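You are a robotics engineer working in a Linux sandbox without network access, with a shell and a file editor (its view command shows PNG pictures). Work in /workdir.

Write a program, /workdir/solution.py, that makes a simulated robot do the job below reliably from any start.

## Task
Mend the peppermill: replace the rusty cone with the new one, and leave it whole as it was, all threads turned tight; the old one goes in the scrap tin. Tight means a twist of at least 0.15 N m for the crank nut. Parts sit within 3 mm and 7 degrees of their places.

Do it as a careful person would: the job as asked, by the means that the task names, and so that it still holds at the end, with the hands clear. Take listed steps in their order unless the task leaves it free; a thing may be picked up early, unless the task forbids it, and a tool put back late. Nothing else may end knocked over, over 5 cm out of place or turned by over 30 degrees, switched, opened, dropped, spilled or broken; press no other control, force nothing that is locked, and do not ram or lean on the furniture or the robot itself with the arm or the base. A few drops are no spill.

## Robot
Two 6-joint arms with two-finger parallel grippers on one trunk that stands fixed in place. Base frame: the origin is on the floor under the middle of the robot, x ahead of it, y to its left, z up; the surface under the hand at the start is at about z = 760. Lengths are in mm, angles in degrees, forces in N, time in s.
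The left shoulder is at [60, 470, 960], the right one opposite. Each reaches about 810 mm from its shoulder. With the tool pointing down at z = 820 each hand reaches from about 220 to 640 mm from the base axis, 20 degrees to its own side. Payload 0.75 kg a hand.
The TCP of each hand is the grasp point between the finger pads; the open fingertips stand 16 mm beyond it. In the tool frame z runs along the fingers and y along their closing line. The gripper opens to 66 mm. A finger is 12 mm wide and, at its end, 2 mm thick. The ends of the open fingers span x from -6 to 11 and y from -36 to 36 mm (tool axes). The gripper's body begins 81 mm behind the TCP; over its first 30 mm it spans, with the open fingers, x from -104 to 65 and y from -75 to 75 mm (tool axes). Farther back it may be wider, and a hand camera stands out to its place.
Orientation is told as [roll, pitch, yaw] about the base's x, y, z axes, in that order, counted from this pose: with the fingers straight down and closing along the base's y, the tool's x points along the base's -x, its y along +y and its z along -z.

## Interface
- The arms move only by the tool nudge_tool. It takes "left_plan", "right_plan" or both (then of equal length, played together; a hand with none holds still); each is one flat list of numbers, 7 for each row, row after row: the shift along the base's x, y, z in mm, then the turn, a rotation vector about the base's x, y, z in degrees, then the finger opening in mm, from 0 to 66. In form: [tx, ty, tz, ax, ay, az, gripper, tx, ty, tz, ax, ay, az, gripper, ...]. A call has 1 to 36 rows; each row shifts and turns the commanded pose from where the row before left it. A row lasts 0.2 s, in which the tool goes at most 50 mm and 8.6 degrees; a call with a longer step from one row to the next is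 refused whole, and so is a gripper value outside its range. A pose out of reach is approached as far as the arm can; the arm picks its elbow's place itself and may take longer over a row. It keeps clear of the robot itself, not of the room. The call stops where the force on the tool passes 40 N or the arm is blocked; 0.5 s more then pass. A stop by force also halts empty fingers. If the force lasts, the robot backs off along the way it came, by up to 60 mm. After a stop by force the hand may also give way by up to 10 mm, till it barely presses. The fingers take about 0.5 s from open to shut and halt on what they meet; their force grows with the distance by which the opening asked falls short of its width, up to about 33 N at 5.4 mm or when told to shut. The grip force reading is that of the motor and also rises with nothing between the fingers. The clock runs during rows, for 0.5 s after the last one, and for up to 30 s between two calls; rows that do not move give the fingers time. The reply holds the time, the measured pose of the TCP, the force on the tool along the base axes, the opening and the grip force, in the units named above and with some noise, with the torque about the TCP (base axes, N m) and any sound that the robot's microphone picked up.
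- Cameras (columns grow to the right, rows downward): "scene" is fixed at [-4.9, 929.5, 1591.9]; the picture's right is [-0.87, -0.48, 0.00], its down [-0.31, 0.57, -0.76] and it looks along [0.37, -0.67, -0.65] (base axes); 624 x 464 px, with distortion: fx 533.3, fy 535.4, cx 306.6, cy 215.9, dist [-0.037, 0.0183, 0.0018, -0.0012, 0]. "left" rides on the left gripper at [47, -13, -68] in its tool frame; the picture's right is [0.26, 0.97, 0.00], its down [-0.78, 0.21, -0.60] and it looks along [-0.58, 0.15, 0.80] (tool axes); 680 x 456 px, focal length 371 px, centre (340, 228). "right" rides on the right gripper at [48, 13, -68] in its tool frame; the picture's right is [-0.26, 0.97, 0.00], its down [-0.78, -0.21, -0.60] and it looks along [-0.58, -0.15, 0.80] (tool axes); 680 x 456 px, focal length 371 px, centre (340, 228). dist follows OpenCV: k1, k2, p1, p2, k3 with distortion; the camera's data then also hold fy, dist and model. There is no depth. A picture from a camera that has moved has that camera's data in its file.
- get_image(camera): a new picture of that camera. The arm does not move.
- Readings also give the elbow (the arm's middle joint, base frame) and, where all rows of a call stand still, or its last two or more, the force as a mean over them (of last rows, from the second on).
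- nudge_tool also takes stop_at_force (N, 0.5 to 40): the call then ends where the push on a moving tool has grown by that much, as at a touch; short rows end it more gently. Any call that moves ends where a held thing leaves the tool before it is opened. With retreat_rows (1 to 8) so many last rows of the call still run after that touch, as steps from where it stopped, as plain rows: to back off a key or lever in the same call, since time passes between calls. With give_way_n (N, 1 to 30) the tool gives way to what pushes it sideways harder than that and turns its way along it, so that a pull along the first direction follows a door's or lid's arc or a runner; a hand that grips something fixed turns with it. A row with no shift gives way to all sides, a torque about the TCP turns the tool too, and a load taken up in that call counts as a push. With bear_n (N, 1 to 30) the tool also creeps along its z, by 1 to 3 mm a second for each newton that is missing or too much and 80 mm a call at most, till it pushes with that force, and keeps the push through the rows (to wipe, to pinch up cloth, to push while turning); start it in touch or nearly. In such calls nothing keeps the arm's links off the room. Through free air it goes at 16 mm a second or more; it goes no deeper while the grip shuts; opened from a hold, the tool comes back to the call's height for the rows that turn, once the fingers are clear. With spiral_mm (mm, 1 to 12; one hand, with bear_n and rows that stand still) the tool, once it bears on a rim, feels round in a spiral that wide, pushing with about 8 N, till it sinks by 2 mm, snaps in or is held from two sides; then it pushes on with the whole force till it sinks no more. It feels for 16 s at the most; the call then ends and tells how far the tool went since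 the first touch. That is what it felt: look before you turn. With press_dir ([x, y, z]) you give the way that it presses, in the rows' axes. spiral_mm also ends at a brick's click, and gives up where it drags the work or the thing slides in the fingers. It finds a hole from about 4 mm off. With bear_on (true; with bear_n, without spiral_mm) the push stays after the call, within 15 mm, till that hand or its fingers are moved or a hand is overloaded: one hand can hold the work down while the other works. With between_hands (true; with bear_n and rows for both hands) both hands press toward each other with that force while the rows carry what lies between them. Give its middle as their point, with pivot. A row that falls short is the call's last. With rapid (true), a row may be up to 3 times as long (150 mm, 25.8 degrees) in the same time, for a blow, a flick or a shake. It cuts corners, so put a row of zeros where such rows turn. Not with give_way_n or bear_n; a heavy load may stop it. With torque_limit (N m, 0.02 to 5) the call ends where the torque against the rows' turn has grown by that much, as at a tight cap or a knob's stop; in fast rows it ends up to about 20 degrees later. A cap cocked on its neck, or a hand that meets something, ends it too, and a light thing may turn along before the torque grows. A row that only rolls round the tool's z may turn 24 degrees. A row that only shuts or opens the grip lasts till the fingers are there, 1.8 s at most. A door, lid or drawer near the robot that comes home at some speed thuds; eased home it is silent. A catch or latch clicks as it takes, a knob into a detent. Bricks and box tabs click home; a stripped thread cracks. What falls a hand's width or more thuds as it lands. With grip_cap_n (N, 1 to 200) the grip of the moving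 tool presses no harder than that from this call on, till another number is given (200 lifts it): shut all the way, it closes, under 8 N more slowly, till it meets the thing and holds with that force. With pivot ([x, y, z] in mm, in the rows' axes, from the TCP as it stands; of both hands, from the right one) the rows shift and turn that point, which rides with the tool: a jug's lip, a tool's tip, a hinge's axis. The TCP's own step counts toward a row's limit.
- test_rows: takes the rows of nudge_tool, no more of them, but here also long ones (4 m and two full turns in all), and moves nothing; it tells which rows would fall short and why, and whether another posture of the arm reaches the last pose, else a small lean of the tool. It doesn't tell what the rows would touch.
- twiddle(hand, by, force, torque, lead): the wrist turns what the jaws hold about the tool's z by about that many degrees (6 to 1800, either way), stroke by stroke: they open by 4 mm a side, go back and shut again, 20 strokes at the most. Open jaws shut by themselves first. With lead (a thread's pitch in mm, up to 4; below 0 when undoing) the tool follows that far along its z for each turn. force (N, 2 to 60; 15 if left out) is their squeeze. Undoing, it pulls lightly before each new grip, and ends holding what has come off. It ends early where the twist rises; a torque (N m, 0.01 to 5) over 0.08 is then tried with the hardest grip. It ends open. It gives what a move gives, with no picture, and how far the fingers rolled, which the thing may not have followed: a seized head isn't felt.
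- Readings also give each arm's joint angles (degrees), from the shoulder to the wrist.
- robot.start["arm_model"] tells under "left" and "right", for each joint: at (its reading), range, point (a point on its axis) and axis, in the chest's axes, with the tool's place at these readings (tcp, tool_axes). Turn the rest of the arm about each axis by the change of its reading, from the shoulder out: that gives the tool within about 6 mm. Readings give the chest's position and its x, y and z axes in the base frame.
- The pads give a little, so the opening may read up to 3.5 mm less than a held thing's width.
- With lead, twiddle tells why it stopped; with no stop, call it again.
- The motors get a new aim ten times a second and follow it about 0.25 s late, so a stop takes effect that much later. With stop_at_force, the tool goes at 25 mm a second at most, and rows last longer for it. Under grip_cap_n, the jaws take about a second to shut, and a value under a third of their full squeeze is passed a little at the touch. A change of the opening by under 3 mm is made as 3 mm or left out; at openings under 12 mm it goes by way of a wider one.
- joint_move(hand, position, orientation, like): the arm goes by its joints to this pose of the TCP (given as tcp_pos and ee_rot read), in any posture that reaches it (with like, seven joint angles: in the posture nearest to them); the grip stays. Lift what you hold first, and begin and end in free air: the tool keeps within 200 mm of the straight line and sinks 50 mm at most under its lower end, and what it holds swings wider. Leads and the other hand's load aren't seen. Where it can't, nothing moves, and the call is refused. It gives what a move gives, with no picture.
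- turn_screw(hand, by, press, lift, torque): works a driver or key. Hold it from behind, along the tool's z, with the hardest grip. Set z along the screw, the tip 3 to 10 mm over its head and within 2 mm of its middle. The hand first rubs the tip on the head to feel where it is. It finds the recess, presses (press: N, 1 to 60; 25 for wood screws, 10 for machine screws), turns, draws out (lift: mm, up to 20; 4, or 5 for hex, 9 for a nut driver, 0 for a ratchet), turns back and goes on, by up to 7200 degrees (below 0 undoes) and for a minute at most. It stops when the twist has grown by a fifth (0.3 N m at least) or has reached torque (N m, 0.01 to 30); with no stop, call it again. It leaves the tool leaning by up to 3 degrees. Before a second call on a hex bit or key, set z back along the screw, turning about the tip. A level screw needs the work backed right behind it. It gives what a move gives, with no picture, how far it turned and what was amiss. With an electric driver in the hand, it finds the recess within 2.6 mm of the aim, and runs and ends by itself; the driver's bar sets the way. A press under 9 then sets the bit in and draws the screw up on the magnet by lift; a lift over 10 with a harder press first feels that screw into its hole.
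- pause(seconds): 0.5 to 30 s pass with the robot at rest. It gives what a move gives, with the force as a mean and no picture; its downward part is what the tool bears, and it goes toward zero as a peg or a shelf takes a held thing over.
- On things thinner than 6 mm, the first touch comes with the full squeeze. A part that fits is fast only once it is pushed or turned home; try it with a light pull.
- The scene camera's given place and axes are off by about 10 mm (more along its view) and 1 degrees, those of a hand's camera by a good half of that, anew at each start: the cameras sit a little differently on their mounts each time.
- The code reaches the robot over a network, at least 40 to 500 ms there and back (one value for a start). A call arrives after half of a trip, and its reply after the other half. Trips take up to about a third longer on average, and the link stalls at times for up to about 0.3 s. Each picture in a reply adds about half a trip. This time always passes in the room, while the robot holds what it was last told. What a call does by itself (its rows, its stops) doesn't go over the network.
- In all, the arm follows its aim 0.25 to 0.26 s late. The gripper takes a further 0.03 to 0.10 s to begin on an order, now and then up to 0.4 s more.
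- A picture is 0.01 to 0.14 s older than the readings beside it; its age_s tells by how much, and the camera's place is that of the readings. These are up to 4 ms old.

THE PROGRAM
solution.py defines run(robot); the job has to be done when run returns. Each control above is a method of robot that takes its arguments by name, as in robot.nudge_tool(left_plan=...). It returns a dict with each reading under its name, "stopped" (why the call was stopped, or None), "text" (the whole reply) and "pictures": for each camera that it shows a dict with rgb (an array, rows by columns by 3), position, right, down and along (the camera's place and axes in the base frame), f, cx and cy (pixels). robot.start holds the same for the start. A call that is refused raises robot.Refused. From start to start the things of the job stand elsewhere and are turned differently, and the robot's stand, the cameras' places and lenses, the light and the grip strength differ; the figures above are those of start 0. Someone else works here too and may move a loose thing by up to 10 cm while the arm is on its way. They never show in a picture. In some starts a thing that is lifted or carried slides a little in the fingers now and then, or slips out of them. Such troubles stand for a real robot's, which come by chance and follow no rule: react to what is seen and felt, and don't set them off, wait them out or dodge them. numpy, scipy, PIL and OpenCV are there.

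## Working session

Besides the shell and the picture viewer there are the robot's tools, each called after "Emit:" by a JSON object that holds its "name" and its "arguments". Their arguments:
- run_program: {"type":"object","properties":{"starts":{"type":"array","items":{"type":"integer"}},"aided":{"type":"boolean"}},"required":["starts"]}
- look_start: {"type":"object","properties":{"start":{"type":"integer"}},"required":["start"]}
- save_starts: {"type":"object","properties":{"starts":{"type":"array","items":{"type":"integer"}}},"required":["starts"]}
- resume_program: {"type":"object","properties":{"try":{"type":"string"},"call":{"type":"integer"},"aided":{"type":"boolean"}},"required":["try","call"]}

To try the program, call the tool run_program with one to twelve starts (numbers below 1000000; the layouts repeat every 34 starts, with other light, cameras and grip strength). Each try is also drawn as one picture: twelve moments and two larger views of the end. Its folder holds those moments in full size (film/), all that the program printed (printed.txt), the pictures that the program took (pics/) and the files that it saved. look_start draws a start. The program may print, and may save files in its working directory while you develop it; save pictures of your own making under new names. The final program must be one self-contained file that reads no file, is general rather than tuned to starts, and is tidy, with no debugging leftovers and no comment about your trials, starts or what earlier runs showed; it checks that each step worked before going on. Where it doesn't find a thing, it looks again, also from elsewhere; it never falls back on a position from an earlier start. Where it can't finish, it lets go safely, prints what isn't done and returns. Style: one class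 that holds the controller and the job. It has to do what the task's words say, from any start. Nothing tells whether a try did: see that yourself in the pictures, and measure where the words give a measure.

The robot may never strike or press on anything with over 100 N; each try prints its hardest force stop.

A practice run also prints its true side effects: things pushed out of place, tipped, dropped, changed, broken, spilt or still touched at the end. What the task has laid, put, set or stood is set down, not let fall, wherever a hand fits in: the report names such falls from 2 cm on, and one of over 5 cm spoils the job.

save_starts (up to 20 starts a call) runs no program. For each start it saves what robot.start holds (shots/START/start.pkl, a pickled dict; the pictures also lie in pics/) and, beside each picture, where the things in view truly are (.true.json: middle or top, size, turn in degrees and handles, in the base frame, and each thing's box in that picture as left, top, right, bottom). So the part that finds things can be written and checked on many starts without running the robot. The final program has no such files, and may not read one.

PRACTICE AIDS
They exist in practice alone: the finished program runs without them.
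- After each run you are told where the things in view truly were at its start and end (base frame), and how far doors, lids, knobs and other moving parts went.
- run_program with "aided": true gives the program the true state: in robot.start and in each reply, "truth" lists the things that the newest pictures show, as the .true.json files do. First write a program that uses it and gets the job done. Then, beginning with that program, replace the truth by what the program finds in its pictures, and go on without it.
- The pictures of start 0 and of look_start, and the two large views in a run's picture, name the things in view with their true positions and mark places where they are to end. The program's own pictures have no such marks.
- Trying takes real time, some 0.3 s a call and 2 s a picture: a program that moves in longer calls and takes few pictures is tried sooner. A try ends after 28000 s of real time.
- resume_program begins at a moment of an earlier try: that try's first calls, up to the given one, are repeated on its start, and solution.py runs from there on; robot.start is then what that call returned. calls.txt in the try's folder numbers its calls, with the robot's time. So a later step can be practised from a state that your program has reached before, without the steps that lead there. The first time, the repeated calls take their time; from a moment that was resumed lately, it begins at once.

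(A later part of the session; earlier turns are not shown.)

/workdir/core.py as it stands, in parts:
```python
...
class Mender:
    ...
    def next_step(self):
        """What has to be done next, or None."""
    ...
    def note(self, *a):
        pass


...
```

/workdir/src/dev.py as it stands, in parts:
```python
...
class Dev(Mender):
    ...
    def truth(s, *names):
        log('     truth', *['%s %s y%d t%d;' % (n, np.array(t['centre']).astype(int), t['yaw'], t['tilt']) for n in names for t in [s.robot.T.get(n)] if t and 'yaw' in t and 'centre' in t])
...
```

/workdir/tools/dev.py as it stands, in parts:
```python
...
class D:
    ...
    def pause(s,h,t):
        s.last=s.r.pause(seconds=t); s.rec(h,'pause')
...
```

```bash
cd /workdir && grep -v -E "^[0-9]+ [0-9.]+ s (nudge_tool|get_image)$" runs/063_start210/calls.txt | head -40; cat src/dev.py; cat build.sh; cat src/exp.py src/exp5.py
```

```text
1 0.9 s joint_move
2 1.9 s joint_move
151 343.3 s joint_move
183 391.5 s joint_move
212 433.5 s joint_move
242 479.4 s joint_move
280 540.2 s joint_move
434 831.1 s joint_move
695 1341.6 s joint_move
725 1387.7 s joint_move
767 1457.7 s joint_move
806 1520.8 s joint_move
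861 1610.6 s joint_move
922 1705.8 s joint_move


import pickle, time, base64
np.set_printoptions(suppress=True, precision=1, linewidth=200)
STATE = None
LOG = open('log.txt', 'w', buffering=1)
LOG2 = open('settle.txt', 'w', buffering=1)
def log(*a): print(*a, file=LOG)
class Spy:
    def __init__(s, r): s.r = r; s.start = r.start; s.Refused = r.Refused; s.T = {}; s.n = 0; s.tr(r.start); s.calls = []
    def tr(s, r):
        for t in r.get('truth', []): s.T[t['name']] = t
    def __getattr__(s, k):
        def f(**a):
            r = getattr(s.r, k)(**a); s.n += 1; s.tr(r)
            s.calls.append((s.n, k, a, {x: y for x, y in r.items() if x != 'pictures'}))
            x = [t for t in r['text'].split('\n') if not t.startswith(('left_', 'right_', 'chest', 't:', 'left joints', 'right joints', 'taken', 'stops so far'))]
            if x or r['stopped']: log('  #%d' % s.n, k, x)
            return r
        return f
class Dev(Mender):
    def look(s, hand, *a, **k):
        v = super().look(hand, *a, **k); v.name = 'v%03d' % s.robot.n; s.lastname = v.name
        cv2.imwrite(v.name + '.png', np.asarray(v.picture['rgb'])[:, :, ::-1])
        pickle.dump(dict(camera=v.camera, tool=s.tool(hand), joints=v.joints, gap=s.reply[hand + '_finger_gap'], mill=s.mill, table=s.table, truth=dict(s.robot.T), hand=hand, fitted=dict(s.fitted), mount=s.arms[hand].mount, grip=s.arms[hand].grip, held=s.arms[hand].held, places=dict(getattr(s, 'places', {}))), open(v.name + '.pkl', 'wb'))
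        return v
    def note(s, tag, name, score, place):
        if tag == 'settle': print('#%d' % s.robot.n, score, place.round(1), s.arms[name].bias.round(2).tolist(), file=LOG2); return
        if tag == 'trouble': log('#%d' % s.robot.n, 'TROUBLE', name); s.save(); return
        if tag in ('moments', 'press'): log('#%d' % s.robot.n, tag, '%.2f' % score, *[int(round(x * (100 if tag == 'moments' else 1))) for x in place]); return
        h = s.busy
        if tag in ('closed', 'down', 'aimed', 'lowered', 'nut'):
            log('#%d' % s.robot.n, tag, name, '%.2f' % score, 'err', difference(s.tool(h), place), 'F', s.reply[h + '_ft_force'], 'gap', s.reply[h + '_finger_gap'])
        elif tag == 'grip': log('#%d' % s.robot.n, tag, name, '%.2f' % score, difference(place, s.tool(h) @ s.arms[h].grip))
        elif tag in ('mill', 'shaft'): log('#%d' % s.robot.n, tag, name, '%.2f' % score, difference(place, raised(s.mill, PARTS[name].seat if name else 0)))
        else: log('#%d' % s.robot.n, tag, name, '%.2f' % score, place[:3, 3], 'yaw %.0f tilt %.0f' % (bearing(place[:, 0]), slant(place)))
    def scene(s):
        cv2.imwrite('s%03d.png' % (s.robot.n + 1), np.asarray(s.robot.get_image(camera='scene')['pictures']['scene']['rgb'])[:, :, ::-1])
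    def st(s, tag, hand='left', target=None):
        t = s.tool(hand); A = s.arms[hand]
        log('#%d' % s.robot.n, tag, 't', s.reply['t'], 'p', t[:3, 3] - (0 if s.mill is None else s.mill[:3, 3]), *(() if target is None else ('err', difference(t, target))), 'lag', solve_joints(A, A.command, A.joints) - A.joints, 'F', s.reply[hand + '_ft_force'], 'Mz', s.reply[hand + '_moment'][2], 'gap', s.reply[hand + '_finger_gap'])
    def truth(s, *names):
        log('     truth', *['%s %s y%d t%d;' % (n, np.array(t['centre']).astype(int), t['yaw'], t['tilt']) for n in names for t in [s.robot.T.get(n)] if t and 'yaw' in t and 'centre' in t])
    def save(s, tag=''):
        d = {k: v for k, v in s.__dict__.items() if k != 'robot' and not callable(v)}
        d['reply'] = {k: v for k, v in d['reply'].items() if k != 'pictures'}
        pickle.dump((d, s.robot.n, s.robot.T), open('state_%d.pkl' % s.robot.n, 'wb')); log('== saved', s.robot.n, tag, time.strftime('%H:%M:%S'))
    def next_step(s):
        s.save(str(s.fitted)); return super().next_step()
def run(robot):
    spy = Spy(robot)
    try:
        import signal
        def bell(*a): raise RuntimeError('WATCHDOG')
        signal.signal(signal.SIGALRM, bell); signal.alarm(5000)
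    except Exception as e: log('no alarm', e)
    if STATE:
        m = Dev.__new__(Dev); d, spy.n, T = pickle.loads(base64.b64decode(STATE)); m.__dict__.update(d); m.robot = spy; m.__dict__.setdefault('trunk', placed(TRUNK, pose((0, 0, 960)))); m.__dict__.setdefault('ready', True); m.__dict__.setdefault('home', m.mill[:3, 3]); spy.T = {**T, **spy.T}
    else: m = Dev(spy)
    try: exp(m, 'left')
    except Exception:
        import traceback; log(traceback.format_exc()[-900:]); print('EXC')
    finally: pickle.dump(m.robot.calls, open('calls.pkl', 'wb'))
#!/bin/bash
# build.sh [exp-file] [state.pkl]: dev build;  build.sh final: final build (notes stripped)
cd /workdir
cat src/[a-e]_*.py > core.py
if [ "$1" = final ]; then
  python3 - <<'PY'
import re
s = open('core.py').read()
s = s.replace('''
    def note(self, *a):
        pass
''', '')
s = re.sub(r'(?m)^ *self\.note\(.*\n', '', s)
assert 'note(' not in s
open('solution.py', 'w').write(s)
PY
else
  cat core.py src/dev.py src/${1:-exp}.py > solution.py
  if [ -n "$2" ]; then echo "STATE = '$(base64 -w0 $2)'" >> solution.py; fi
fi
python3 -m py_compile solution.py
def exp(m, L):
    m.mend(); m.truth(*m.robot.T); m.save('end')
def exp(m, L):
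    m.take_reply(m.robot.pause(seconds=0.5))
    m.arms[L].gap = 40.0; m.busy = L; m.arms[L].width = 24
    m.anchor(L); m.anchor('right')
    m.fitted['nut'] = 5.4
    m.leave_nut(); m.find_mill(); m.fitted['nut'] = THREAD; m.unscrewed = True
    m.truth('peppermill', 'crank nut')
    step = m.next_step()
    while 'crank' in m.fitted and m.setbacks < 4:
        try: step(); step = m.next_step()
        except Trouble as t:
            m.note('trouble', str(t), 0, None); m.setbacks += 1; step = m.recover
        m.truth('peppermill', 'crank nut')
```

```bash
cd /workdir && sed -n 330,540p src/d_job.py; sed -n 125,285p runs/063_start210/calls.txt | awk '{printf "%s:%s:%s ", $1,$2,substr($4,1,1)}'
```

```text
        view.hand, view.joints, view.gap = hand, self.arms[hand].joints, self.reply[hand + "_finger_gap"]
        return self.aimed(view)

    def aimed(self, view, without=()):
        """The view as the present calibration places it, with the fingers and these solids left out."""
        arm, tool = self.arms[view.hand], self.tool(view.hand, view.joints)
        view = SimpleNamespace(**{**vars(view), "camera": tool @ arm.nod @ arm.mount})
        covered = silhouette(view, placed(finger_hulls(view.gap), tool @ arm.nod) + [*without], margin=4)
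        view.free = (~covered).astype(np.uint8)
        return view

    def vantage(self, hand, point, height, swing, lean):
        """A pose this high over the table, or higher where need be, that shows the point between the fingers."""
        yaw = self.radial(hand, point) + swing
        for lean in range(lean, max(lean, 30) + 1, 4):
            back = (height + 70 - (point[2] - self.table)) * np.tan(np.radians(24 + lean)) - 47 - 1.1 * lean
            target = pointing((*(point - heading(yaw) * back)[:2], self.table + height), yaw, lean)
            if norm(self.outreach(hand, target)) < STRETCH + 15:
                break
        solids, target = self.obstacles(), self.drawn_in(hand, target)
        while not self.clears(hand, target, solids, 15):
            target = self.drawn_in(hand, raised(target, 15))
        return target

    def look_from(self, hand, target):
        self.travel(hand, target)
        return self.look(hand)

    def watch(self, hand, point, height, swing=0, lean=0):
        return self.look_from(hand, self.vantage(hand, point, height, swing, lean))

    def in_sight(self, hand, target, points, solids):
        """The share of the points that the hand's camera would see from this pose, among these solids."""
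        camera = target @ self.arms[hand].mount
        local = carry(inv(camera), points)
        framed = (np.abs(local[:, :2]) < FIELD * local[:, 2:]).all(1)
        return np.mean(framed & ~hidden(points, camera[:3, 3], solids + placed(finger_hulls(OPEN), target)))

    def sweep(self, hand, attempt=0):
        """Pictures of this hand's side of the table."""
        shift = pose(np.array([40, 50, 0]) * (0, -1, 1)[attempt % 3])
        return [self.look_from(hand, shift @ target) for target in SURVEY[hand]]

    def calibrate_camera(self, views):
        """Finds where a hand's camera sits from the open fingers, which alone stay put from picture to picture."""
        mount = MOUNT[views[0].hand]
        picture = {**views[0].picture, "rgb": np.mean([view.picture["rgb"] for view in views], axis=0)}
        edges = [wires(points) for points in both_fingers(FINGER_EDGES, OPEN)]
        view = prepare(picture, mount)
        guesses = [pose(mount[:3, 2] * depth) for depth in range(-24, 25, 2)]
        score, tool = max((refine([view], edges, np.eye(4), (8, 8, 10, 0.5, 0.5, 0.5), start=start)
                           for _, _, start in slide(view, edge_maps(view), edges, guesses, 70)[:5]), key=SCORE)
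        if score < 0.55:
            raise Trouble("the fingers were not found in the picture")
        self.arms[views[0].hand].mount = inv(tool) @ mount
        return score

    def reconcile(self, hand, sightings):
        """Finds the joints' offsets and the camera's nod that explain these sightings of the mill; gives the misfits.

        The left arm's sightings say where the mill is; the right arm's are brought into line with that."""
        arm = self.arms[hand]
        weights = np.array([1, 1, 1, 3, 3, 3]) / 0.5
        spread = np.array([0.01, 0.4, 0.4, 3, 3, 3, 0.3, 0.3, 0.3, 100, 100, 100, 100])

        def stand(x):
            return upright(self.mill[:3, 3] + x[9:12], bearing(self.mill[:, 0]) + x[12])

        def errors(x):
            eye = inv(pose(rotation=turn(x[6:9])) @ arm.mount)
            return np.concatenate([difference(stand(x) @ inv(seen) @ eye, kinematics(arm, joints + x[:6])[0]) * weights
                                   for _, joints, seen in sightings] + [x / spread])

        fit = least_squares(errors, np.zeros(13), loss="soft_l1")
        arm.offsets, arm.nod = fit.x[:6], pose(rotation=turn(fit.x[6:9]))
        if hand == LEFT:
            self.mill = stand(fit.x)
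            self.table = self.mill[2, 3]
        else:
            arm.base = self.mill @ inv(stand(fit.x))
        return norm(fit.fun[:-13].reshape(-1, 6), axis=1) / 2

    def calibrate_arm(self, hand):
        """Calibrates an arm by pictures of the mill from several sides, and gives these pictures."""
        shape, views, fits = self.mill_shape(without=["crank"]), [], {}

        def sight(index, turns=(0,), depths=(-12, 0, 12)):
            view = self.aimed(views[index])
            guesses = [self.mill @ upright((0, 0, z), yaw) for yaw in turns for z in depths]
            score, place = locate(view, shape, guesses, 80, (15, 15, 10, 4, 4, 5), 2 + len(turns) // 3)[0]
            if score > max(SURE, fits.get(index, [0])[0]):
                fits[index] = score, view.joints, inv(view.camera) @ place
                self.mill = place if hand == LEFT else self.mill
                self.reconcile(hand, list(fits.values()))

        for height, swing, lean in ((300, 0, 0), (245, -50, 0), (245, 45, 0), (215, 0, 22), (235, 0, -8)):
            views.append(self.watch(hand, carry(self.mill, (0, 0, 95)), height, swing, lean))
            sight(len(views) - 1, range(-45, 45, 10) if hand == LEFT and not fits else (0,))
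        for index in range(len(views)):
            sight(index, depths=(0,))
        if len(fits) < 4 or np.median(self.reconcile(hand, list(fits.values()))) > 3:
            raise Trouble("the pictures of the mill do not agree")
        self.arms[hand].doubt = 1
        return views

    def face_crank(self, views):
        """Turns the mill's frame by the quarter turns that bring its x along the crank."""
        views, turns = [self.aimed(view) for view in views], [upright((0, 0, 0), yaw) for yaw in (0, 90, 180, 270)]
        scores = [max(refine(views, CRANK, self.part_on_mill("crank") @ quarter @ droop, (1, 1, 1, 1, 3, 4))[0]
                      for droop in DROOPS) for quarter in turns]
        self.mill = self.mill @ turns[np.argmax(scores)]

    def part_on_mill(self, name):
        return raised(self.mill, PARTS[name].seat + self.fitted.get(name, 0))

    def mill_shape(self, without=()):
        return BASE + [body for name, height in self.fitted.items() if name not in without
                       for body in placed(PARTS[name].shape, pose((0, 0, PARTS[name].seat + height)))]

    def known(self, spare=None):
        """The trunk, the mill and the loose parts, where they are thought to be."""
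        loose = [body for name, place in self.places.items() if name != spare
                 for body in placed(PARTS[name].shape, place)]
        return self.trunk + placed(self.mill_shape(), self.mill) + loose

    def holders(self):
        """The board and the tin, as far as they have been found."""
        return [body for shape, place in ((BOARD, self.board), (TIN, self.tin)) if place is not None
                for body in placed(shape, place)]

    def cells(self, height):
        return np.dstack([CELLS, np.full(CELLS.shape[:2], self.table + height)])

    def tally(self, views, test, height=0):
        """For each cell, whether the point this high over it is seen, and in what share of the views it passes."""
        points, (seen, passed) = self.cells(height), np.zeros((2, *CELLS.shape[:2]))
        for view in views:
            pixels, eye = project(view, points), view.camera[:3, 3]
            shown = sample(view.free, pixels) * (norm(points - eye, axis=2) < 2 * (eye[2] - self.table))
            seen += shown
            passed += shown * sample(test(view).astype(np.uint8), pixels)
        return seen > 0, passed / np.maximum(seen, 1)

    def spot(self, views, shape, height, chroma, yaws, without=()):
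        """The best fit, with its score, of a large thing of warm colour that stands amid the bare table."""
        views = [self.aimed(view, without) for view in views]
        colour = ndimage.uniform_filter(self.tally(views, lambda view: warm(view, chroma), height)[1], 90 // CELL)
        bare = ndimage.binary_closing(np.pad(self.tally(views, bare_table)[1] > 0.4, 60), np.ones((50, 1)))
        likely = colour * ndimage.uniform_filter(bare[60:-60, 60:-60] * 1.0, 140 // CELL) ** 2
        peaks = (likely == ndimage.maximum_filter(likely, 90 // CELL)) & (likely > 0.15)
        fits = [(0.0, None)]
        for point in self.cells(0)[peaks & (likely > 0.5 * likely.max())][:6]:
            middle, guesses = point + (0, 0, height), [upright(point, yaw) for yaw in yaws]
            shown = [covering(view, view.free > 0, middle[None], 150)[0] for view in views]
            for view in (views[k] for k in np.argsort(shown)[-2:] if shown[k] > 0.4):
                doubt = self.arms[view.hand].doubt
                fits += locate(view, shape, guesses, 45, (30, 30, 2 * doubt, doubt, doubt, 10), 2)
        return max(fits, key=SCORE)

    def spot_mill(self, views):
        score, mill = self.spot(views, self.mill_shape(without=["crank"]), 78, 28, range(0, 90, 10))
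        if score < 0.2:
            raise Trouble("the mill was not found")
        self.mill = upright((*mill[:2, 3], self.table), bearing(mill[:, 0]))

    def spot_tin(self, views):
        score, tin = self.spot(views, TIN, 10, 28, range(0, 180, 15), self.known())
        self.tin = upright((*tin[:2, 3], self.table), bearing(tin[:, 0])) if score > SURE else None

    def spot_board(self, views):
        tin = [] if self.tin is None else placed(TIN, self.tin)
        score, board = self.spot(views, BOARD, 10, 8, range(0, 90, 15), self.known() + tin)
        self.board = upright((*board[:2, 3], self.table), bearing(board[:, 0])) if score > SURE else None

    def chart(self, views):
        """Charts the table: the room round each cell, and how high the large things at its back may rise."""
        seen, bare = self.tally([self.aimed(view, self.known()) for view in views], bare_table)
        pieces = ndimage.label(bare >= 0.5)[0]
        free = pieces == np.bincount(pieces[pieces > 0]).argmax()
        self.open, self.room = ndimage.binary_fill_holes(free), ndimage.distance_transform_edt(free) * CELL
        foreign = ~free & (distances(self.cells(5).reshape(-1, 3), self.obstacles()) > 22).reshape(free.shape)
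        pieces = ndimage.label(ndimage.binary_opening(np.pad(foreign, 8, constant_values=True), iterations=3))[0]
        outside = (pieces == pieces[4, 4])[8:-8, 8:-8]
        behind = outside & seen & (np.cumsum(free, axis=0) > 15)
        self.walls = np.minimum(2 * CELL * ndimage.distance_transform_edt(~free) * behind, WALL)
        self.leeway = CELL * ndimage.distance_transform_edt(~ndimage.binary_opening(behind, iterations=4))

    def survey(self):
        """Calibrates both arms, charts the table and finds the things on it."""
        views = []
        for hand in (LEFT, RIGHT):
            self.anchor(hand)
        for hand in (LEFT, RIGHT):
            for attempt in range(3):
                try:
                    swept = self.sweep(hand, attempt)
                    self.calibrate_camera(swept)
                    if hand == LEFT:
                        self.spot_mill(swept)
                    views += swept + self.calibrate_arm(hand)
                    break
                except Trouble:
                    if attempt == 2:
                        raise
            self.face_crank(views)
            self.chart(views)
        self.spot_tin(views)
        self.spot_board(views)
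        self.chart(views)
        self.home, self.ready = self.mill[:3, 3], True

125:307.2:n 126:308.1:n 127:309.5:n 128:310.5:n 129:311.9:n 130:313.8:n 131:315.8:n 132:317.8:n 133:318.8:n 134:320.2:n 135:321.1:n 136:322.5:n 137:324.5:n 138:325.5:n 139:326.9:n 140:328.1:n 141:329.2:n 142:330.2:n 143:331.4:n 144:334.0:n 145:334.2:g 146:336.4:n 147:337.4:n 148:338.8:n 149:340.0:n 150:342.4:n 151:343.3:j 152:344.4:n 153:345.7:n 154:348.5:n 155:349.9:n 156:353.3:n 157:353.5:g 158:357.4:n 159:357.6:g 160:359.2:n 161:362.2:n 162:362.5:g 163:364.3:n 164:366.1:n 165:367.7:n 166:369.1:n 167:369.4:g 168:371.6:n 169:372.6:n 170:373.9:n 171:375.1:n 172:376.3:n 173:377.3:n 174:378.7:n 175:381.3:n 176:381.5:g 177:383.7:n 178:384.7:n 179:386.1:n 180:387.3:n 181:389.1:n 182:390.5:n 183:391.5:j 184:392.5:n 185:393.8:n 186:396.6:n 187:398.2:n 188:401.6:n 189:401.9:g 190:405.3:n 191:405.6:g 192:407.2:n 193:409.2:n 194:409.4:g 195:411.0:n 196:412.8:n 197:414.4:n 198:415.8:n 199:416.0:g 200:417.3:n 201:418.7:n 202:419.9:n 203:421.1:n 204:422.1:n 205:423.4:n 206:426.0:n 207:426.3:g 208:427.6:n 209:429.0:n 210:430.2:n 211:432.6:n 212:433.5:j 213:434.5:n 214:435.9:n 215:438.7:n 216:440.0:n 217:443.5:n 218:443.7:g 219:448.1:n 220:448.4:g 221:450.1:n 222:453.3:n 223:453.6:g 224:455.2:n 225:457.0:n 226:458.5:n 227:459.9:n 228:460.2:g 229:461.4:n 230:462.9:n 231:464.0:n 232:465.2:n 233:466.2:n 234:467.5:n 235:470.1:n 236:470.4:g 237:472.5:n 238:473.5:n 239:474.9:n 240:476.1:n 241:478.5:n 242:479.4:j 243:480.5:n 244:481.9:n 245:484.7:n 246:486.1:n 247:489.5:n 248:489.8:g 249:494.0:n 250:494.3:g 251:495.9:n 252:498.9:n 253:499.2:g 254:501.0:n 255:502.8:n 256:504.4:n 257:505.7:n 258:506.1:g 259:508.3:n 260:510.2:n 261:512.2:n 262:514.2:n 263:516.2:n 264:517.5:n 265:519.0:n 266:521.0:n 267:522.1:n 268:523.5:n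 269:524.6:n 270:525.8:n 271:526.8:n 272:528.2:n 273:530.8:n 274:531.0:g 275:533.3:n 276:534.2:n 277:535.6:n 278:536.8:n 279:539.3:n 280:540.2:j 281:541.2:n 282:542.8:n 283:545.6:n 284:547.0:n 285:550.4:n 
```

```bash
cd /workdir && cat tools/mont.py; python3 - <<'E'
import glob, json, cv2, numpy as np
fs = sorted(glob.glob('runs/063_start210/pics/*left.png'), key=lambda f: int(f.split('/')[-1].split('_')[0]))
sel=[f for f in fs if 135<int(f.split('/')[-1].split('_')[0])<300]
print([f.split('/')[-1][:3] for f in sel])
ims=[]
for f in sel[:24]:
    im=cv2.resize(cv2.imread(f),(340,228)); im=(255*(im/255)**0.75).astype(np.uint8); cv2.putText(im,f.split('/')[-1][:3],(3,16),0,.6,(255,255,255),2); ims.append(im)
while len(ims)%4: ims.append(0*ims[0])
cv2.imwrite('v/m.png',np.vstack([np.hstack(ims[k:k+4]) for k in range(0,len(ims),4)]))
E
```

```text
import cv2,sys,numpy as np
def mont(files,cols,out,scale=1,labels=None):
    ims=[cv2.imread(f) if isinstance(f,str) else f for f in files]
    ims=[cv2.resize(i,None,fx=scale,fy=scale,interpolation=cv2.INTER_AREA if scale<1 else cv2.INTER_CUBIC) for i in ims]
    h=max(i.shape[0] for i in ims);w=max(i.shape[1] for i in ims)
    rows=(len(ims)+cols-1)//cols
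    M=np.zeros((rows*h,cols*w,3),np.uint8)
    for k,i in enumerate(ims):
        r,c=divmod(k,cols);M[r*h:r*h+i.shape[0],c*w:c*w+i.shape[1]]=i
        l=labels[k] if labels else (files[k][-28:] if isinstance(files[k],str) else str(k))
        cv2.putText(M,str(l),(c*w+4,r*h+14),0,0.45,(0,0,0),3);cv2.putText(M,str(l),(c*w+4,r*h+14),0,0.45,(0,255,255),1)
    cv2.imwrite(out,M)
if __name__=='__main__':
    mont(sys.argv[4:],int(sys.argv[2]),sys.argv[1],float(sys.argv[3]))
['145', '151', '177', '190', '192', '195', '201', '210', '224', '226', '230', '235', '243', '255', '257', '260', '266', '274', '287', '289', '292', '297']
```

View /workdir/v/m.png

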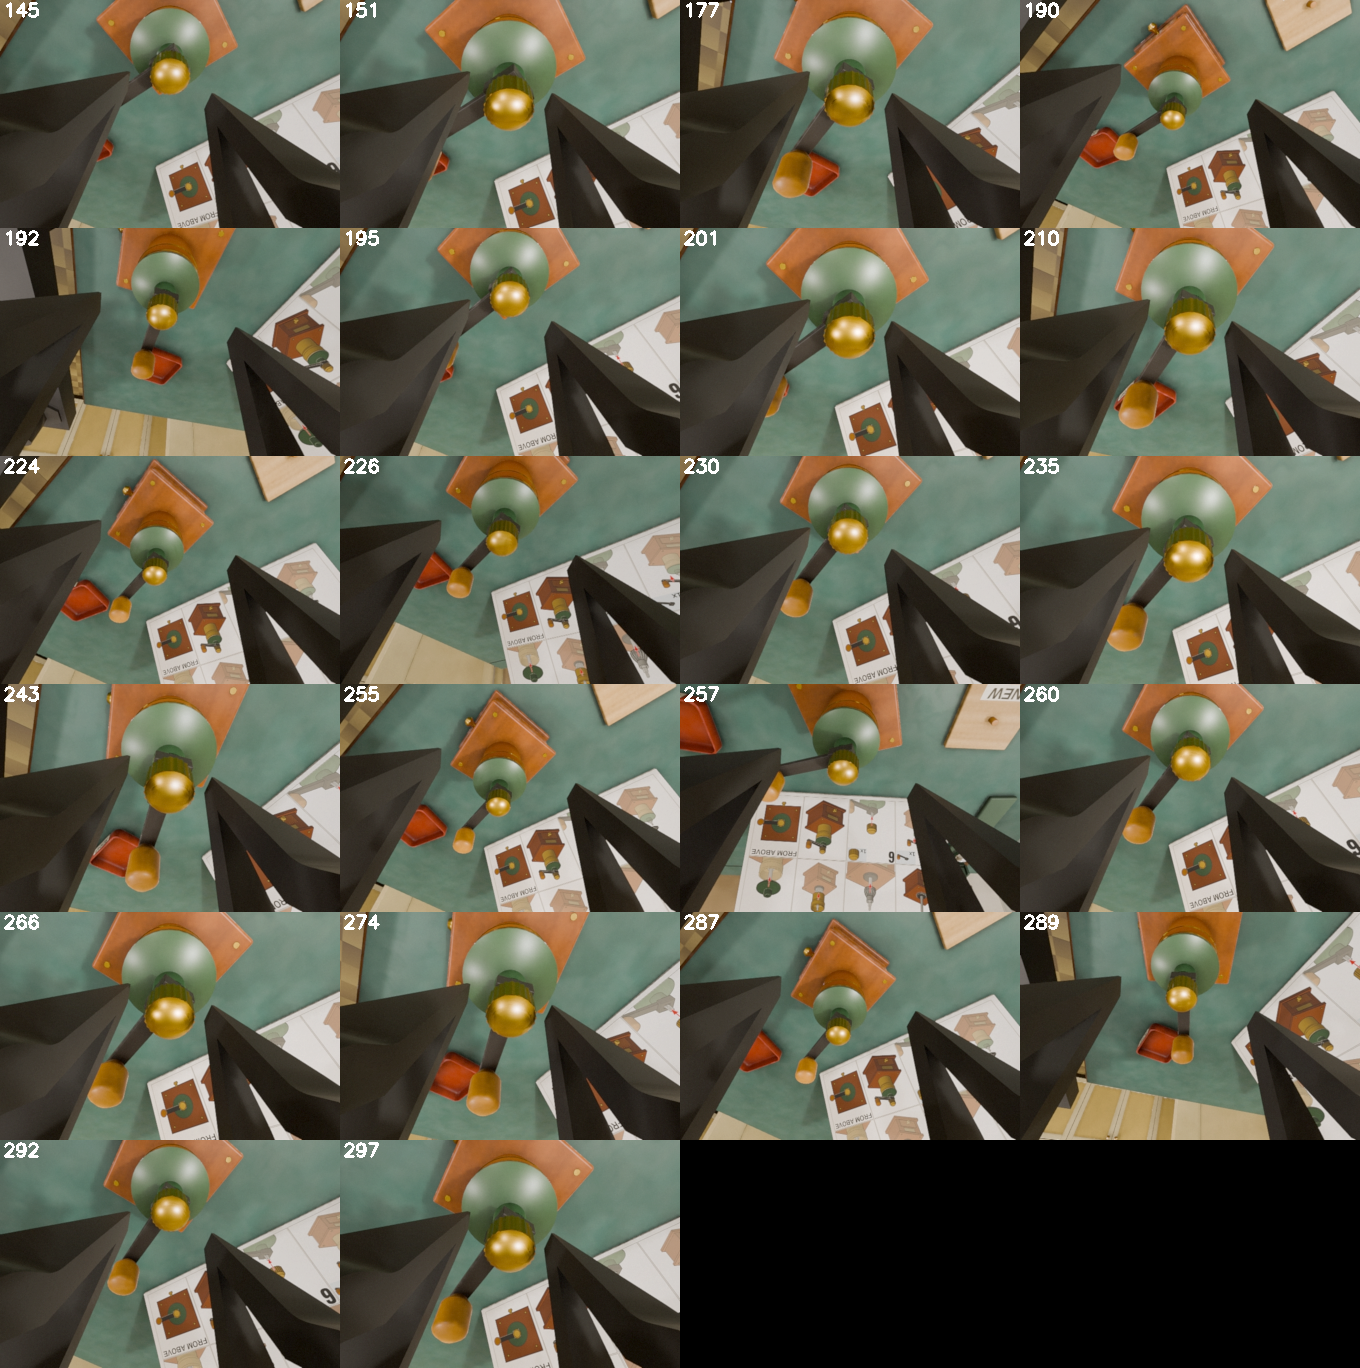

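```bash
cd /workdir && cat > src/exp6.py <<'E'
def exp(m, L):
    step = m.survey
    while not m.unscrewed and m.setbacks < 4:
        try: step(); step = m.next_step()
        except Trouble as t:
            m.note('trouble', str(t), 0, None); m.setbacks += 1; step = m.recover
        m.truth('peppermill', 'crank nut', 'mill crank')
E
./build.sh exp6 && echo ok
```

```text
ok
```

Emit:
{"name": "run_program", "arguments": {"starts": [210], "aided": true}}

```text
start 210: the program ran to its end; ended at 516 s after 225 calls; force stops 0; side effects: none; picture: runs/064_start210/film.png
truly, at the start (base frame, mm): peppermill middle [331.0, 85.0, 851.0], turned -96.0 degrees; new cone middle [305.0, 269.0, 774.0], turned 41.0 degrees; brass hopper middle [337.0, 84.0, 868.0], turned -96.0 degrees; hopper lid middle [337.0, 84.0, 906.0], turned -96.0 degrees; mill crank middle [334.0, 51.0, 938.0], turned -96.0 degrees; crank nut middle [337.0, 84.0, 940.0], turned -96.0 degrees; scrap top [395.0, -211.0, 764.0], turned -101.0 degrees; scrap tin middle [395.0, -211.0, 772.0], turned -101.0 degrees; spares board middle [398.0, 279.0, 771.0], turned -93.0 degrees; peppermill leaflet middle [664.0, 57.0, 893.0], turned -93.0 degrees
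truly, at the end (base frame, mm): peppermill middle [331.0, 85.0, 851.0], turned -95.0 degrees; new cone middle [273.0, 344.0, 779.0], turned 171.0 degrees; brass hopper middle [337.0, 85.0, 868.0], turned -95.0 degrees; hopper lid middle [337.0, 86.0, 906.0], turned -95.0 degrees; mill crank middle [334.0, 50.0, 933.0], turned -95.0 degrees; crank nut middle [337.0, 85.0, 946.0], turned 9.0 degrees; scrap top [395.0, -211.0, 764.0], turned -101.0 degrees; spares board middle [398.0, 279.0, 771.0], turned -93.0 degrees; scrap tin middle [395.0, -211.0, 772.0], turned -101.0 degrees; peppermill leaflet middle [664.0, 57.0, 893.0], turned -93.0 degrees
```

```bash
cd /workdir && sed -n 1,200p runs/064_start210/log.txt | grep -n -A26 "nut  " | head -60; sed -n 108,126p runs/063_start210/calls.txt | awk '{printf "%s:%s:%s ", $1,$2,substr($4,1,1)}'
cat > src/probe.py <<'E'
import numpy as np, cv2
from scipy.spatial.transform import Rotation as R
def show(tag, r):
    print(tag, r['left_tcp_pos'], r['left_ee_rot'], 'F', r['left_ft_force'], 'M', r['left_moment'], 'gap', r['left_finger_gap'], 'grip', r['left_grip_force'], r.get('stopped'))
    for t in r.get('truth', []):
        if t['name'] in ('crank nut', 'peppermill'): print('   ', t['name'], t.get('centre'), t.get('yaw'), t.get('tilt'))
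def run(robot):
    r = robot.start; show('start', r); print(r['left_joint angles'])
    show('img', robot.get_image(camera='left'))
    z = (R.from_euler('xyz', r['left_ee_rot'], degrees=True).as_matrix() @ np.array([0, 0, -1.0]))
    row = [0, 0, 0.0] + (-17 * z).round(2).tolist() + [0]
    r = robot.nudge_tool(left_plan=row * 5); show('roll', r)
    show('img', robot.get_image(camera='left'))
    show('pause', robot.pause(seconds=1))
E
cp src/probe.py solution.py
```

```text
25:#119 nut  0.06 err [ 0.2  0.6 -0.6  0.3 -0.1 -0.2] F [0.2, 0.4, -0.4] gap 22.8
26-#121 moments 0.00 -9
27-#125 mill  0.64 [-0.2  0.4 -0.2  0.1  0.1  0.1]
28-#125 shaft nut 0.55 [ 0.1 -0.1 -0.2  0.2 -0.2  0. ]
29:#127 nut  -0.18 err [ 0.2  0.   0.1  0.2 -0.1  0.1] F [-5.1, 7.2, 1.8] gap 22.8
30-#129 moments 0.00 -14
31-#133 mill  0.64 [-0.3  0.5 -0.1  0.   0.   0.1]
32-#133 shaft nut 0.48 [ 0.2 -0.1  1.2  0.2  0.5  0. ]
33:#139 nut  1.21 err [ 0.9 -0.5  0.2 -0.2 -0.3 -0. ] F [4.5, -5.9, 2.7] gap 21.4
34-#145 mill  0.66 [-0.1  0.1 -0.1 -0.1  0.  -0.1]
35-#145 shaft nut 0.52 [ 0.2 -0.3  1.9 -0.1  0.6 -0. ]
36:#150 nut  1.92 err [ 0.9 -0.5  0.7 -0.2 -0.5 -0.1] F [3.7, -5.3, 2.5] gap 21.4
37-#156 mill  0.65 [ 0.2  0.1 -0.  -0.2  0.1  0.5]
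38-#156 shaft nut 0.51 [ 0.2 -0.5  2.5  0.3  0.1 -0. ]
39:#163 nut  2.46 err [ 0.2 -0.5  1.5 -0.4  0.  -0.2] F [1.5, -2.0, 0.8] gap 21.4
40-#169 mill  0.63 [-0.2 -0.7  0.1 -0.3  0.1 -0. ]
41-#169 shaft nut 0.50 [ 0.1 -0.7  3.3  0.5  0.2  0.1]
42:#171 nut  3.32 err [-0.8 -0.2  1.4 -0.2  0.2  0. ] F [0.2, -0.1, 0.5] gap 21.4
43-#177 mill  0.63 [-0.1 -0.8 -0.  -0.4  0.   0.1]
44-#177 shaft nut 0.53 [ 0.2 -0.7  4.1  0.5  0.4  0. ]
45:#187 nut  4.09 err [-0.5 -0.1  2.5 -0.1  0.3 -0.2] F [-1.4, 1.0, 0.9] gap 21.4
46-#193 mill  0.63 [-0.5 -0.5  0.  -0.4  0.  -0. ]
47-#193 shaft nut 0.53 [ 0.2 -0.8  4.9  0.5  0.4  0.1]
48:#199 nut  4.87 err [-0.7 -0.5 -0.1 -0.3  0.2  0.2] F [-2.3, 0.9, 0.0] gap 21.6
49-#205 mill  0.64 [-0.2 -1.2  0.2 -0.4  0.1  0. ]
50-#205 shaft nut 0.49 [ 0.2 -0.7  5.7  0.4  0.5  0. ]
51:#210 nut  5.69 err [-0.6 -0.3  0.2 -0.5  0.4 -0.1] F [-2.4, 1.6, 0.3] gap 21.6
52-#216 mill  0.62 [-0.2 -1.2 -0.1 -0.3  0.   0.3]
53-#216 shaft nut 0.52 [ 0.2 -0.7  6.3  0.5  0.3  0.1]
54:#218 nut  6.30 err [-0.2 -0.7  0.9 -0.5 -0.1  0.1] F [3.9, -6.1, 2.6] gap 21.4
55-#225 mill  0.58 [-0.3 -1.5  1.2 -0.2  0.  -0.2]
56-== saved 225 {'old cone': 0.0, 'hopper': 0.0, 'lid': 0.0, 'crank': 0.0, 'nut': 6.0} 07:00:50
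57-     truth peppermill [331  85 851] y-95 t0; crank nut [337  85 946] y9 t0; mill crank [334  50 933] y-95 t11;
108:277.8:n 109:279.6:n 110:280.9:n 111:282.0:n 112:283.3:n 113:285.3:n 114:286.7:n 115:292.1:n 116:292.3:g 117:293.9:n 118:295.7:n 119:297.3:n 120:298.7:n 121:298.9:g 122:301.2:n 123:303.2:n 124:305.2:n 125:307.2:n 126:308.1:n 
```

Emit:
{"name": "resume_program", "arguments": {"try": "063_start210", "call": 149, "aided": true}}

```text
start 210: the program crashed; ended at 341 s after 1 calls; force stops 0; side effects: sm nut is still touched; picture: runs/065_start210/film.png
truly, at the start (base frame, mm): peppermill middle [331.0, 85.0, 851.0], turned -96.0 degrees; new cone middle [305.0, 269.0, 774.0], turned 41.0 degrees; brass hopper middle [337.0, 84.0, 868.0], turned -96.0 degrees; hopper lid middle [337.0, 84.0, 906.0], turned -96.0 degrees; mill crank middle [334.0, 51.0, 938.0], turned -96.0 degrees; crank nut middle [337.0, 84.0, 940.0], turned -96.0 degrees; scrap top [395.0, -211.0, 764.0], turned -101.0 degrees; scrap tin middle [395.0, -211.0, 772.0], turned -101.0 degrees; spares board middle [398.0, 279.0, 771.0], turned -93.0 degrees; peppermill leaflet middle [664.0, 57.0, 893.0], turned -93.0 degrees
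truly, at the end (base frame, mm): peppermill middle [331.0, 84.0, 851.0], turned -96.0 degrees; new cone middle [273.0, 344.0, 779.0], turned 164.0 degrees; brass hopper middle [337.0, 84.0, 868.0], turned -96.0 degrees; hopper lid middle [337.0, 83.0, 906.0], turned -96.0 degrees; mill crank middle [334.0, 49.0, 938.0], turned -96.0 degrees; crank nut middle [337.0, 83.0, 941.0], turned -105.0 degrees; scrap top [395.0, -211.0, 764.0], turned -101.0 degrees; spares board middle [398.0, 279.0, 771.0], turned -93.0 degrees; scrap tin middle [395.0, -211.0, 772.0], turned -101.0 degrees; peppermill leaflet middle [664.0, 57.0, 893.0], turned -93.0 degrees
start [340.8, 86.8, 952.2] [2.1, 2.5, -76.7] F [4.3, -5.2, 14.2] M [0.02, 0.14, -0.1] gap 21.6 grip 33.0 None
    peppermill [331.0, 84.0, 851.0] -96.0 0
    crank nut [337.0, 83.0, 941.0] -105.0 1
[55.0, 25.9, 0.0, 74.1, -2.9, 81.6, -21.4]
Traceback (most recent call last):
  File "solution.py", line 9, in run
    show('img', robot.get_image(camera='left'))
    ~~~~^^^^^^^^^^^^^^^^^^^^^^^^^^^^^^^^^^^^^^^
  File "solution.py", line 4, in show
    print(tag, r['left_tcp_pos'], r['left_ee_rot'], 'F', r['left_ft_force'], 'M', r['left_moment'], 'gap', r['left_finger_gap'], 'grip', r['left_grip_force'], r.get('stopped'))
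               ~^^^^^^^^^^^^^^^^
KeyError: 'left_tcp_pos'
```

```bash
cd /workdir && sed -i "s/    print(tag, r\['left_tcp_pos'\]/    if 'left_tcp_pos' in r: print(tag, r['left_tcp_pos']/" src/probe.py && cp src/probe.py solution.py && head -5 solution.py
```

```text
import numpy as np, cv2
from scipy.spatial.transform import Rotation as R
def show(tag, r):
    if 'left_tcp_pos' in r: print(tag, r['left_tcp_pos'], r['left_ee_rot'], 'F', r['left_ft_force'], 'M', r['left_moment'], 'gap', r['left_finger_gap'], 'grip', r['left_grip_force'], r.get('stopped'))
    for t in r.get('truth', []):
```

Emit:
{"name": "resume_program", "arguments": {"try": "063_start210", "call": 149, "aided": true}}

```text
start 210: the program ran to its end; ended at 344 s after 4 calls; force stops 0; side effects: sm nut is still touched; picture: runs/066_start210/film.png
truly, at the start (base frame, mm): peppermill middle [331.0, 85.0, 851.0], turned -96.0 degrees; new cone middle [305.0, 269.0, 774.0], turned 41.0 degrees; brass hopper middle [337.0, 84.0, 868.0], turned -96.0 degrees; hopper lid middle [337.0, 84.0, 906.0], turned -96.0 degrees; mill crank middle [334.0, 51.0, 938.0], turned -96.0 degrees; crank nut middle [337.0, 84.0, 940.0], turned -96.0 degrees; scrap top [395.0, -211.0, 764.0], turned -101.0 degrees; scrap tin middle [395.0, -211.0, 772.0], turned -101.0 degrees; spares board middle [398.0, 279.0, 771.0], turned -93.0 degrees; peppermill leaflet middle [664.0, 57.0, 893.0], turned -93.0 degrees
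truly, at the end (base frame, mm): peppermill middle [337.0, 78.0, 851.0], turned -59.0 degrees; new cone middle [273.0, 344.0, 779.0], turned 164.0 degrees; brass hopper middle [342.0, 81.0, 868.0], turned -59.0 degrees; hopper lid middle [343.0, 81.0, 906.0], turned -59.0 degrees; mill crank middle [361.0, 51.0, 938.0], turned -59.0 degrees; crank nut middle [342.0, 81.0, 941.0], turned -67.0 degrees; scrap top [395.0, -211.0, 764.0], turned -101.0 degrees; spares board middle [398.0, 279.0, 771.0], turned -93.0 degrees; scrap tin middle [395.0, -211.0, 772.0], turned -101.0 degrees; peppermill leaflet middle [664.0, 57.0, 893.0], turned -93.0 degrees
start [340.8, 86.8, 952.2] [2.1, 2.5, -76.7] F [4.3, -5.2, 14.2] M [0.02, 0.14, -0.1] gap 21.6 grip 33.0 None
    peppermill [331.0, 84.0, 851.0] -96.0 0
    crank nut [337.0, 83.0, 941.0] -105.0 1
[55.0, 25.9, 0.0, 74.1, -2.9, 81.6, -21.4]
    peppermill [331.0, 84.0, 851.0] -96.0 0
    crank nut [337.0, 83.0, 941.0] -105.0 1
roll [338.1, 84.4, 950.0] [2.1, -1.4, 5.7] F [4.5, -5.4, 12.2] M [0.09, 0.04, -0.39] gap 20.4 grip 33.0 None
    peppermill [337.0, 78.0, 851.0] -59.0 0
    crank nut [342.0, 81.0, 941.0] -67.0 1
    peppermill [337.0, 78.0, 851.0] -59.0 0
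    crank nut [342.0, 81.0, 941.0] -67.0 1
pause [337.2, 83.6, 949.5] [1.8, -1.1, 7.5] F [2.3, -5.9, 12.2] M [0.03, -0.06, 0.07] gap 18.9 grip 33.1 None
    peppermill [337.0, 78.0, 851.0] -59.0 0
    crank nut [342.0, 81.0, 941.0] -67.0 1
```

```bash
cd /workdir && cat > solution.py <<'E'
def show(tag, r):
    if 'left_tcp_pos' in r: print(tag, r['left_tcp_pos'], r['left_ee_rot'], 'F', r['left_ft_force'], 'M', r['left_moment'], 'gap', r['left_finger_gap'], 'j', r['left_joint angles'], r.get('stopped'))
    for t in r.get('truth', []):
        if t['name'] in ('crank nut', 'peppermill', 'mill crank'): print('   ', t['name'], t.get('centre'), t.get('yaw'), t.get('tilt'))
def run(robot):
    show('start', robot.start)
    show('img', robot.get_image(camera='left'))
E
echo
```

```text
(no output)
```

Emit:
{"name": "resume_program", "arguments": {"try": "063_start210", "call": 140, "aided": true}}

```text
start 210: the program ran to its end; ended at 329 s after 1 calls; force stops 0; side effects: sm nut is still touched; picture: runs/067_start210/film.png
truly, at the start (base frame, mm): peppermill middle [331.0, 85.0, 851.0], turned -96.0 degrees; new cone middle [305.0, 269.0, 774.0], turned 41.0 degrees; brass hopper middle [337.0, 84.0, 868.0], turned -96.0 degrees; hopper lid middle [337.0, 84.0, 906.0], turned -96.0 degrees; mill crank middle [334.0, 51.0, 938.0], turned -96.0 degrees; crank nut middle [337.0, 84.0, 940.0], turned -96.0 degrees; scrap top [395.0, -211.0, 764.0], turned -101.0 degrees; scrap tin middle [395.0, -211.0, 772.0], turned -101.0 degrees; spares board middle [398.0, 279.0, 771.0], turned -93.0 degrees; peppermill leaflet middle [664.0, 57.0, 893.0], turned -93.0 degrees
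truly, at the end (base frame, mm): peppermill middle [331.0, 85.0, 851.0], turned -96.0 degrees; new cone middle [273.0, 344.0, 779.0], turned 164.0 degrees; brass hopper middle [337.0, 84.0, 868.0], turned -96.0 degrees; hopper lid middle [337.0, 84.0, 906.0], turned -96.0 degrees; mill crank middle [334.0, 51.0, 938.0], turned -96.0 degrees; crank nut middle [337.0, 84.0, 940.0], turned -96.0 degrees; scrap top [395.0, -211.0, 764.0], turned -101.0 degrees; spares board middle [398.0, 279.0, 771.0], turned -93.0 degrees; scrap tin middle [395.0, -211.0, 772.0], turned -101.0 degrees; peppermill leaflet middle [664.0, 57.0, 893.0], turned -93.0 degrees
start [341.2, 87.4, 951.7] [2.6, 1.6, -55.1] F [3.5, -3.5, 14.6] M [0.01, 0.22, -0.05] gap 22.8 j [54.8, 26.0, 0.0, 74.1, -2.7, 81.6, 0.1] None
    peppermill [331.0, 85.0, 851.0] -96.0 0
    mill crank [334.0, 51.0, 938.0] -96.0 0
    crank nut [337.0, 84.0, 940.0] -96.0 0
    peppermill [331.0, 85.0, 851.0] -96.0 0
    mill crank [334.0, 51.0, 938.0] -96.0 0
    crank nut [337.0, 84.0, 940.0] -96.0 0
```

```bash
cd /workdir && cat > solution.py <<'E'
import numpy as np
from scipy.spatial.transform import Rotation as R
def show(tag, r):
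    if 'left_tcp_pos' in r: print(tag, r['left_tcp_pos'], r['left_ee_rot'], 'F', r['left_ft_force'], 'M', r['left_moment'], 'gap', r['left_finger_gap'], 'j6', r['left_joint angles'][6], r.get('stopped'), end='')
    print('   ', *[(t.get('centre'), t.get('yaw'), t.get('tilt')) for t in r.get('truth', []) if t['name'] in ('crank nut', 'peppermill')])
def run(robot):
    r = robot.start
    z = (R.from_euler('xyz', r['left_ee_rot'], degrees=True).as_matrix() @ np.array([0, 0, -1.0]))
    for k in range(5):
        show('roll', robot.nudge_tool(left_plan=[0, 0, 0.0] + (-5 * z).round(2).tolist() + [0]))
    show('open', robot.nudge_tool(left_plan=[0, 0, 0, 0, 0, 0, 36] * 2))
    show('shut', robot.nudge_tool(left_plan=[0, 0, 0, 0, 0, 0, 0] * 2))
E
echo
```

```text
(no output)
```

Emit:
{"name": "resume_program", "arguments": {"try": "063_start210", "call": 140, "aided": true}}

```text
start 210: the program ran to its end; ended at 336 s after 7 calls; force stops 0; side effects: sm crank is still touched; sm nut is still touched; picture: runs/068_start210/film.png
truly, at the start (base frame, mm): peppermill middle [331.0, 85.0, 851.0], turned -96.0 degrees; new cone middle [305.0, 269.0, 774.0], turned 41.0 degrees; brass hopper middle [337.0, 84.0, 868.0], turned -96.0 degrees; hopper lid middle [337.0, 84.0, 906.0], turned -96.0 degrees; mill crank middle [334.0, 51.0, 938.0], turned -96.0 degrees; crank nut middle [337.0, 84.0, 940.0], turned -96.0 degrees; scrap top [395.0, -211.0, 764.0], turned -101.0 degrees; scrap tin middle [395.0, -211.0, 772.0], turned -101.0 degrees; spares board middle [398.0, 279.0, 771.0], turned -93.0 degrees; peppermill leaflet middle [664.0, 57.0, 893.0], turned -93.0 degrees
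truly, at the end (base frame, mm): peppermill middle [331.0, 85.0, 851.0], turned -95.0 degrees; new cone middle [273.0, 344.0, 779.0], turned 164.0 degrees; brass hopper middle [337.0, 85.0, 868.0], turned -95.0 degrees; hopper lid middle [337.0, 85.0, 906.0], turned -95.0 degrees; mill crank middle [334.0, 51.0, 938.0], turned -95.0 degrees; crank nut middle [337.0, 85.0, 940.0], turned -125.0 degrees; scrap top [395.0, -211.0, 764.0], turned -101.0 degrees; spares board middle [398.0, 279.0, 771.0], turned -93.0 degrees; scrap tin middle [395.0, -211.0, 772.0], turned -101.0 degrees; peppermill leaflet middle [664.0, 57.0, 893.0], turned -93.0 degrees
roll [341.9, 86.9, 950.5] [2.7, 1.3, -51.6] F [2.8, -1.6, 11.3] M [-0.03, 0.02, -0.56] gap 21.8 j6 3.5 None    ([331.0, 85.0, 851.0], -95.0, 0) ([337.0, 84.0, 940.0], -125.0, 0)
roll [341.9, 87.1, 950.1] [2.9, 1.1, -46.6] F [1.1, 1.3, 9.4] M [-0.16, 0.01, -0.44] gap 22.4 j6 8.6 None    ([331.0, 85.0, 851.0], -95.0, 0) ([337.0, 84.0, 940.0], -125.0, 0)
roll [341.8, 87.3, 949.6] [3.0, 0.9, -41.1] F [4.1, -3.3, 8.7] M [-0.09, 0.03, -0.4] gap 22.8 j6 14.0 None    ([331.0, 85.0, 851.0], -95.0, 0) ([337.0, 84.0, 940.0], -125.0, 0)
roll [341.7, 87.6, 949.2] [3.1, 0.7, -36.2] F [-0.5, 0.2, 6.9] M [-0.19, 0.03, -0.35] gap 22.9 j6 18.9 None    ([331.0, 85.0, 851.0], -95.0, 0) ([337.0, 84.0, 940.0], -125.0, 0)
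roll [341.3, 87.8, 948.9] [3.2, 0.6, -31.1] F [0.1, 1.5, 8.6] M [-0.14, -0.05, -0.26] gap 22.9 j6 24.1 None    ([331.0, 85.0, 851.0], -95.0, 0) ([337.0, 84.0, 940.0], -125.0, 0)
open [339.4, 88.5, 941.2] [3.3, 1.7, -30.5] F [1.1, -1.2, 2.9] M [-0.05, 0.05, -0.08] gap 35.8 j6 24.6 None    ([331.0, 85.0, 851.0], -95.0, 0) ([337.0, 84.0, 940.0], -125.0, 0)
shut [339.2, 88.5, 941.1] [3.3, 1.7, -30.4] F [-1.5, 2.3, 2.1] M [-0.23, 0.04, 0.1] gap 24.4 j6 24.7 None    ([331.0, 85.0, 851.0], -95.0, 0) ([337.0, 85.0, 940.0], -125.0, 0)
```

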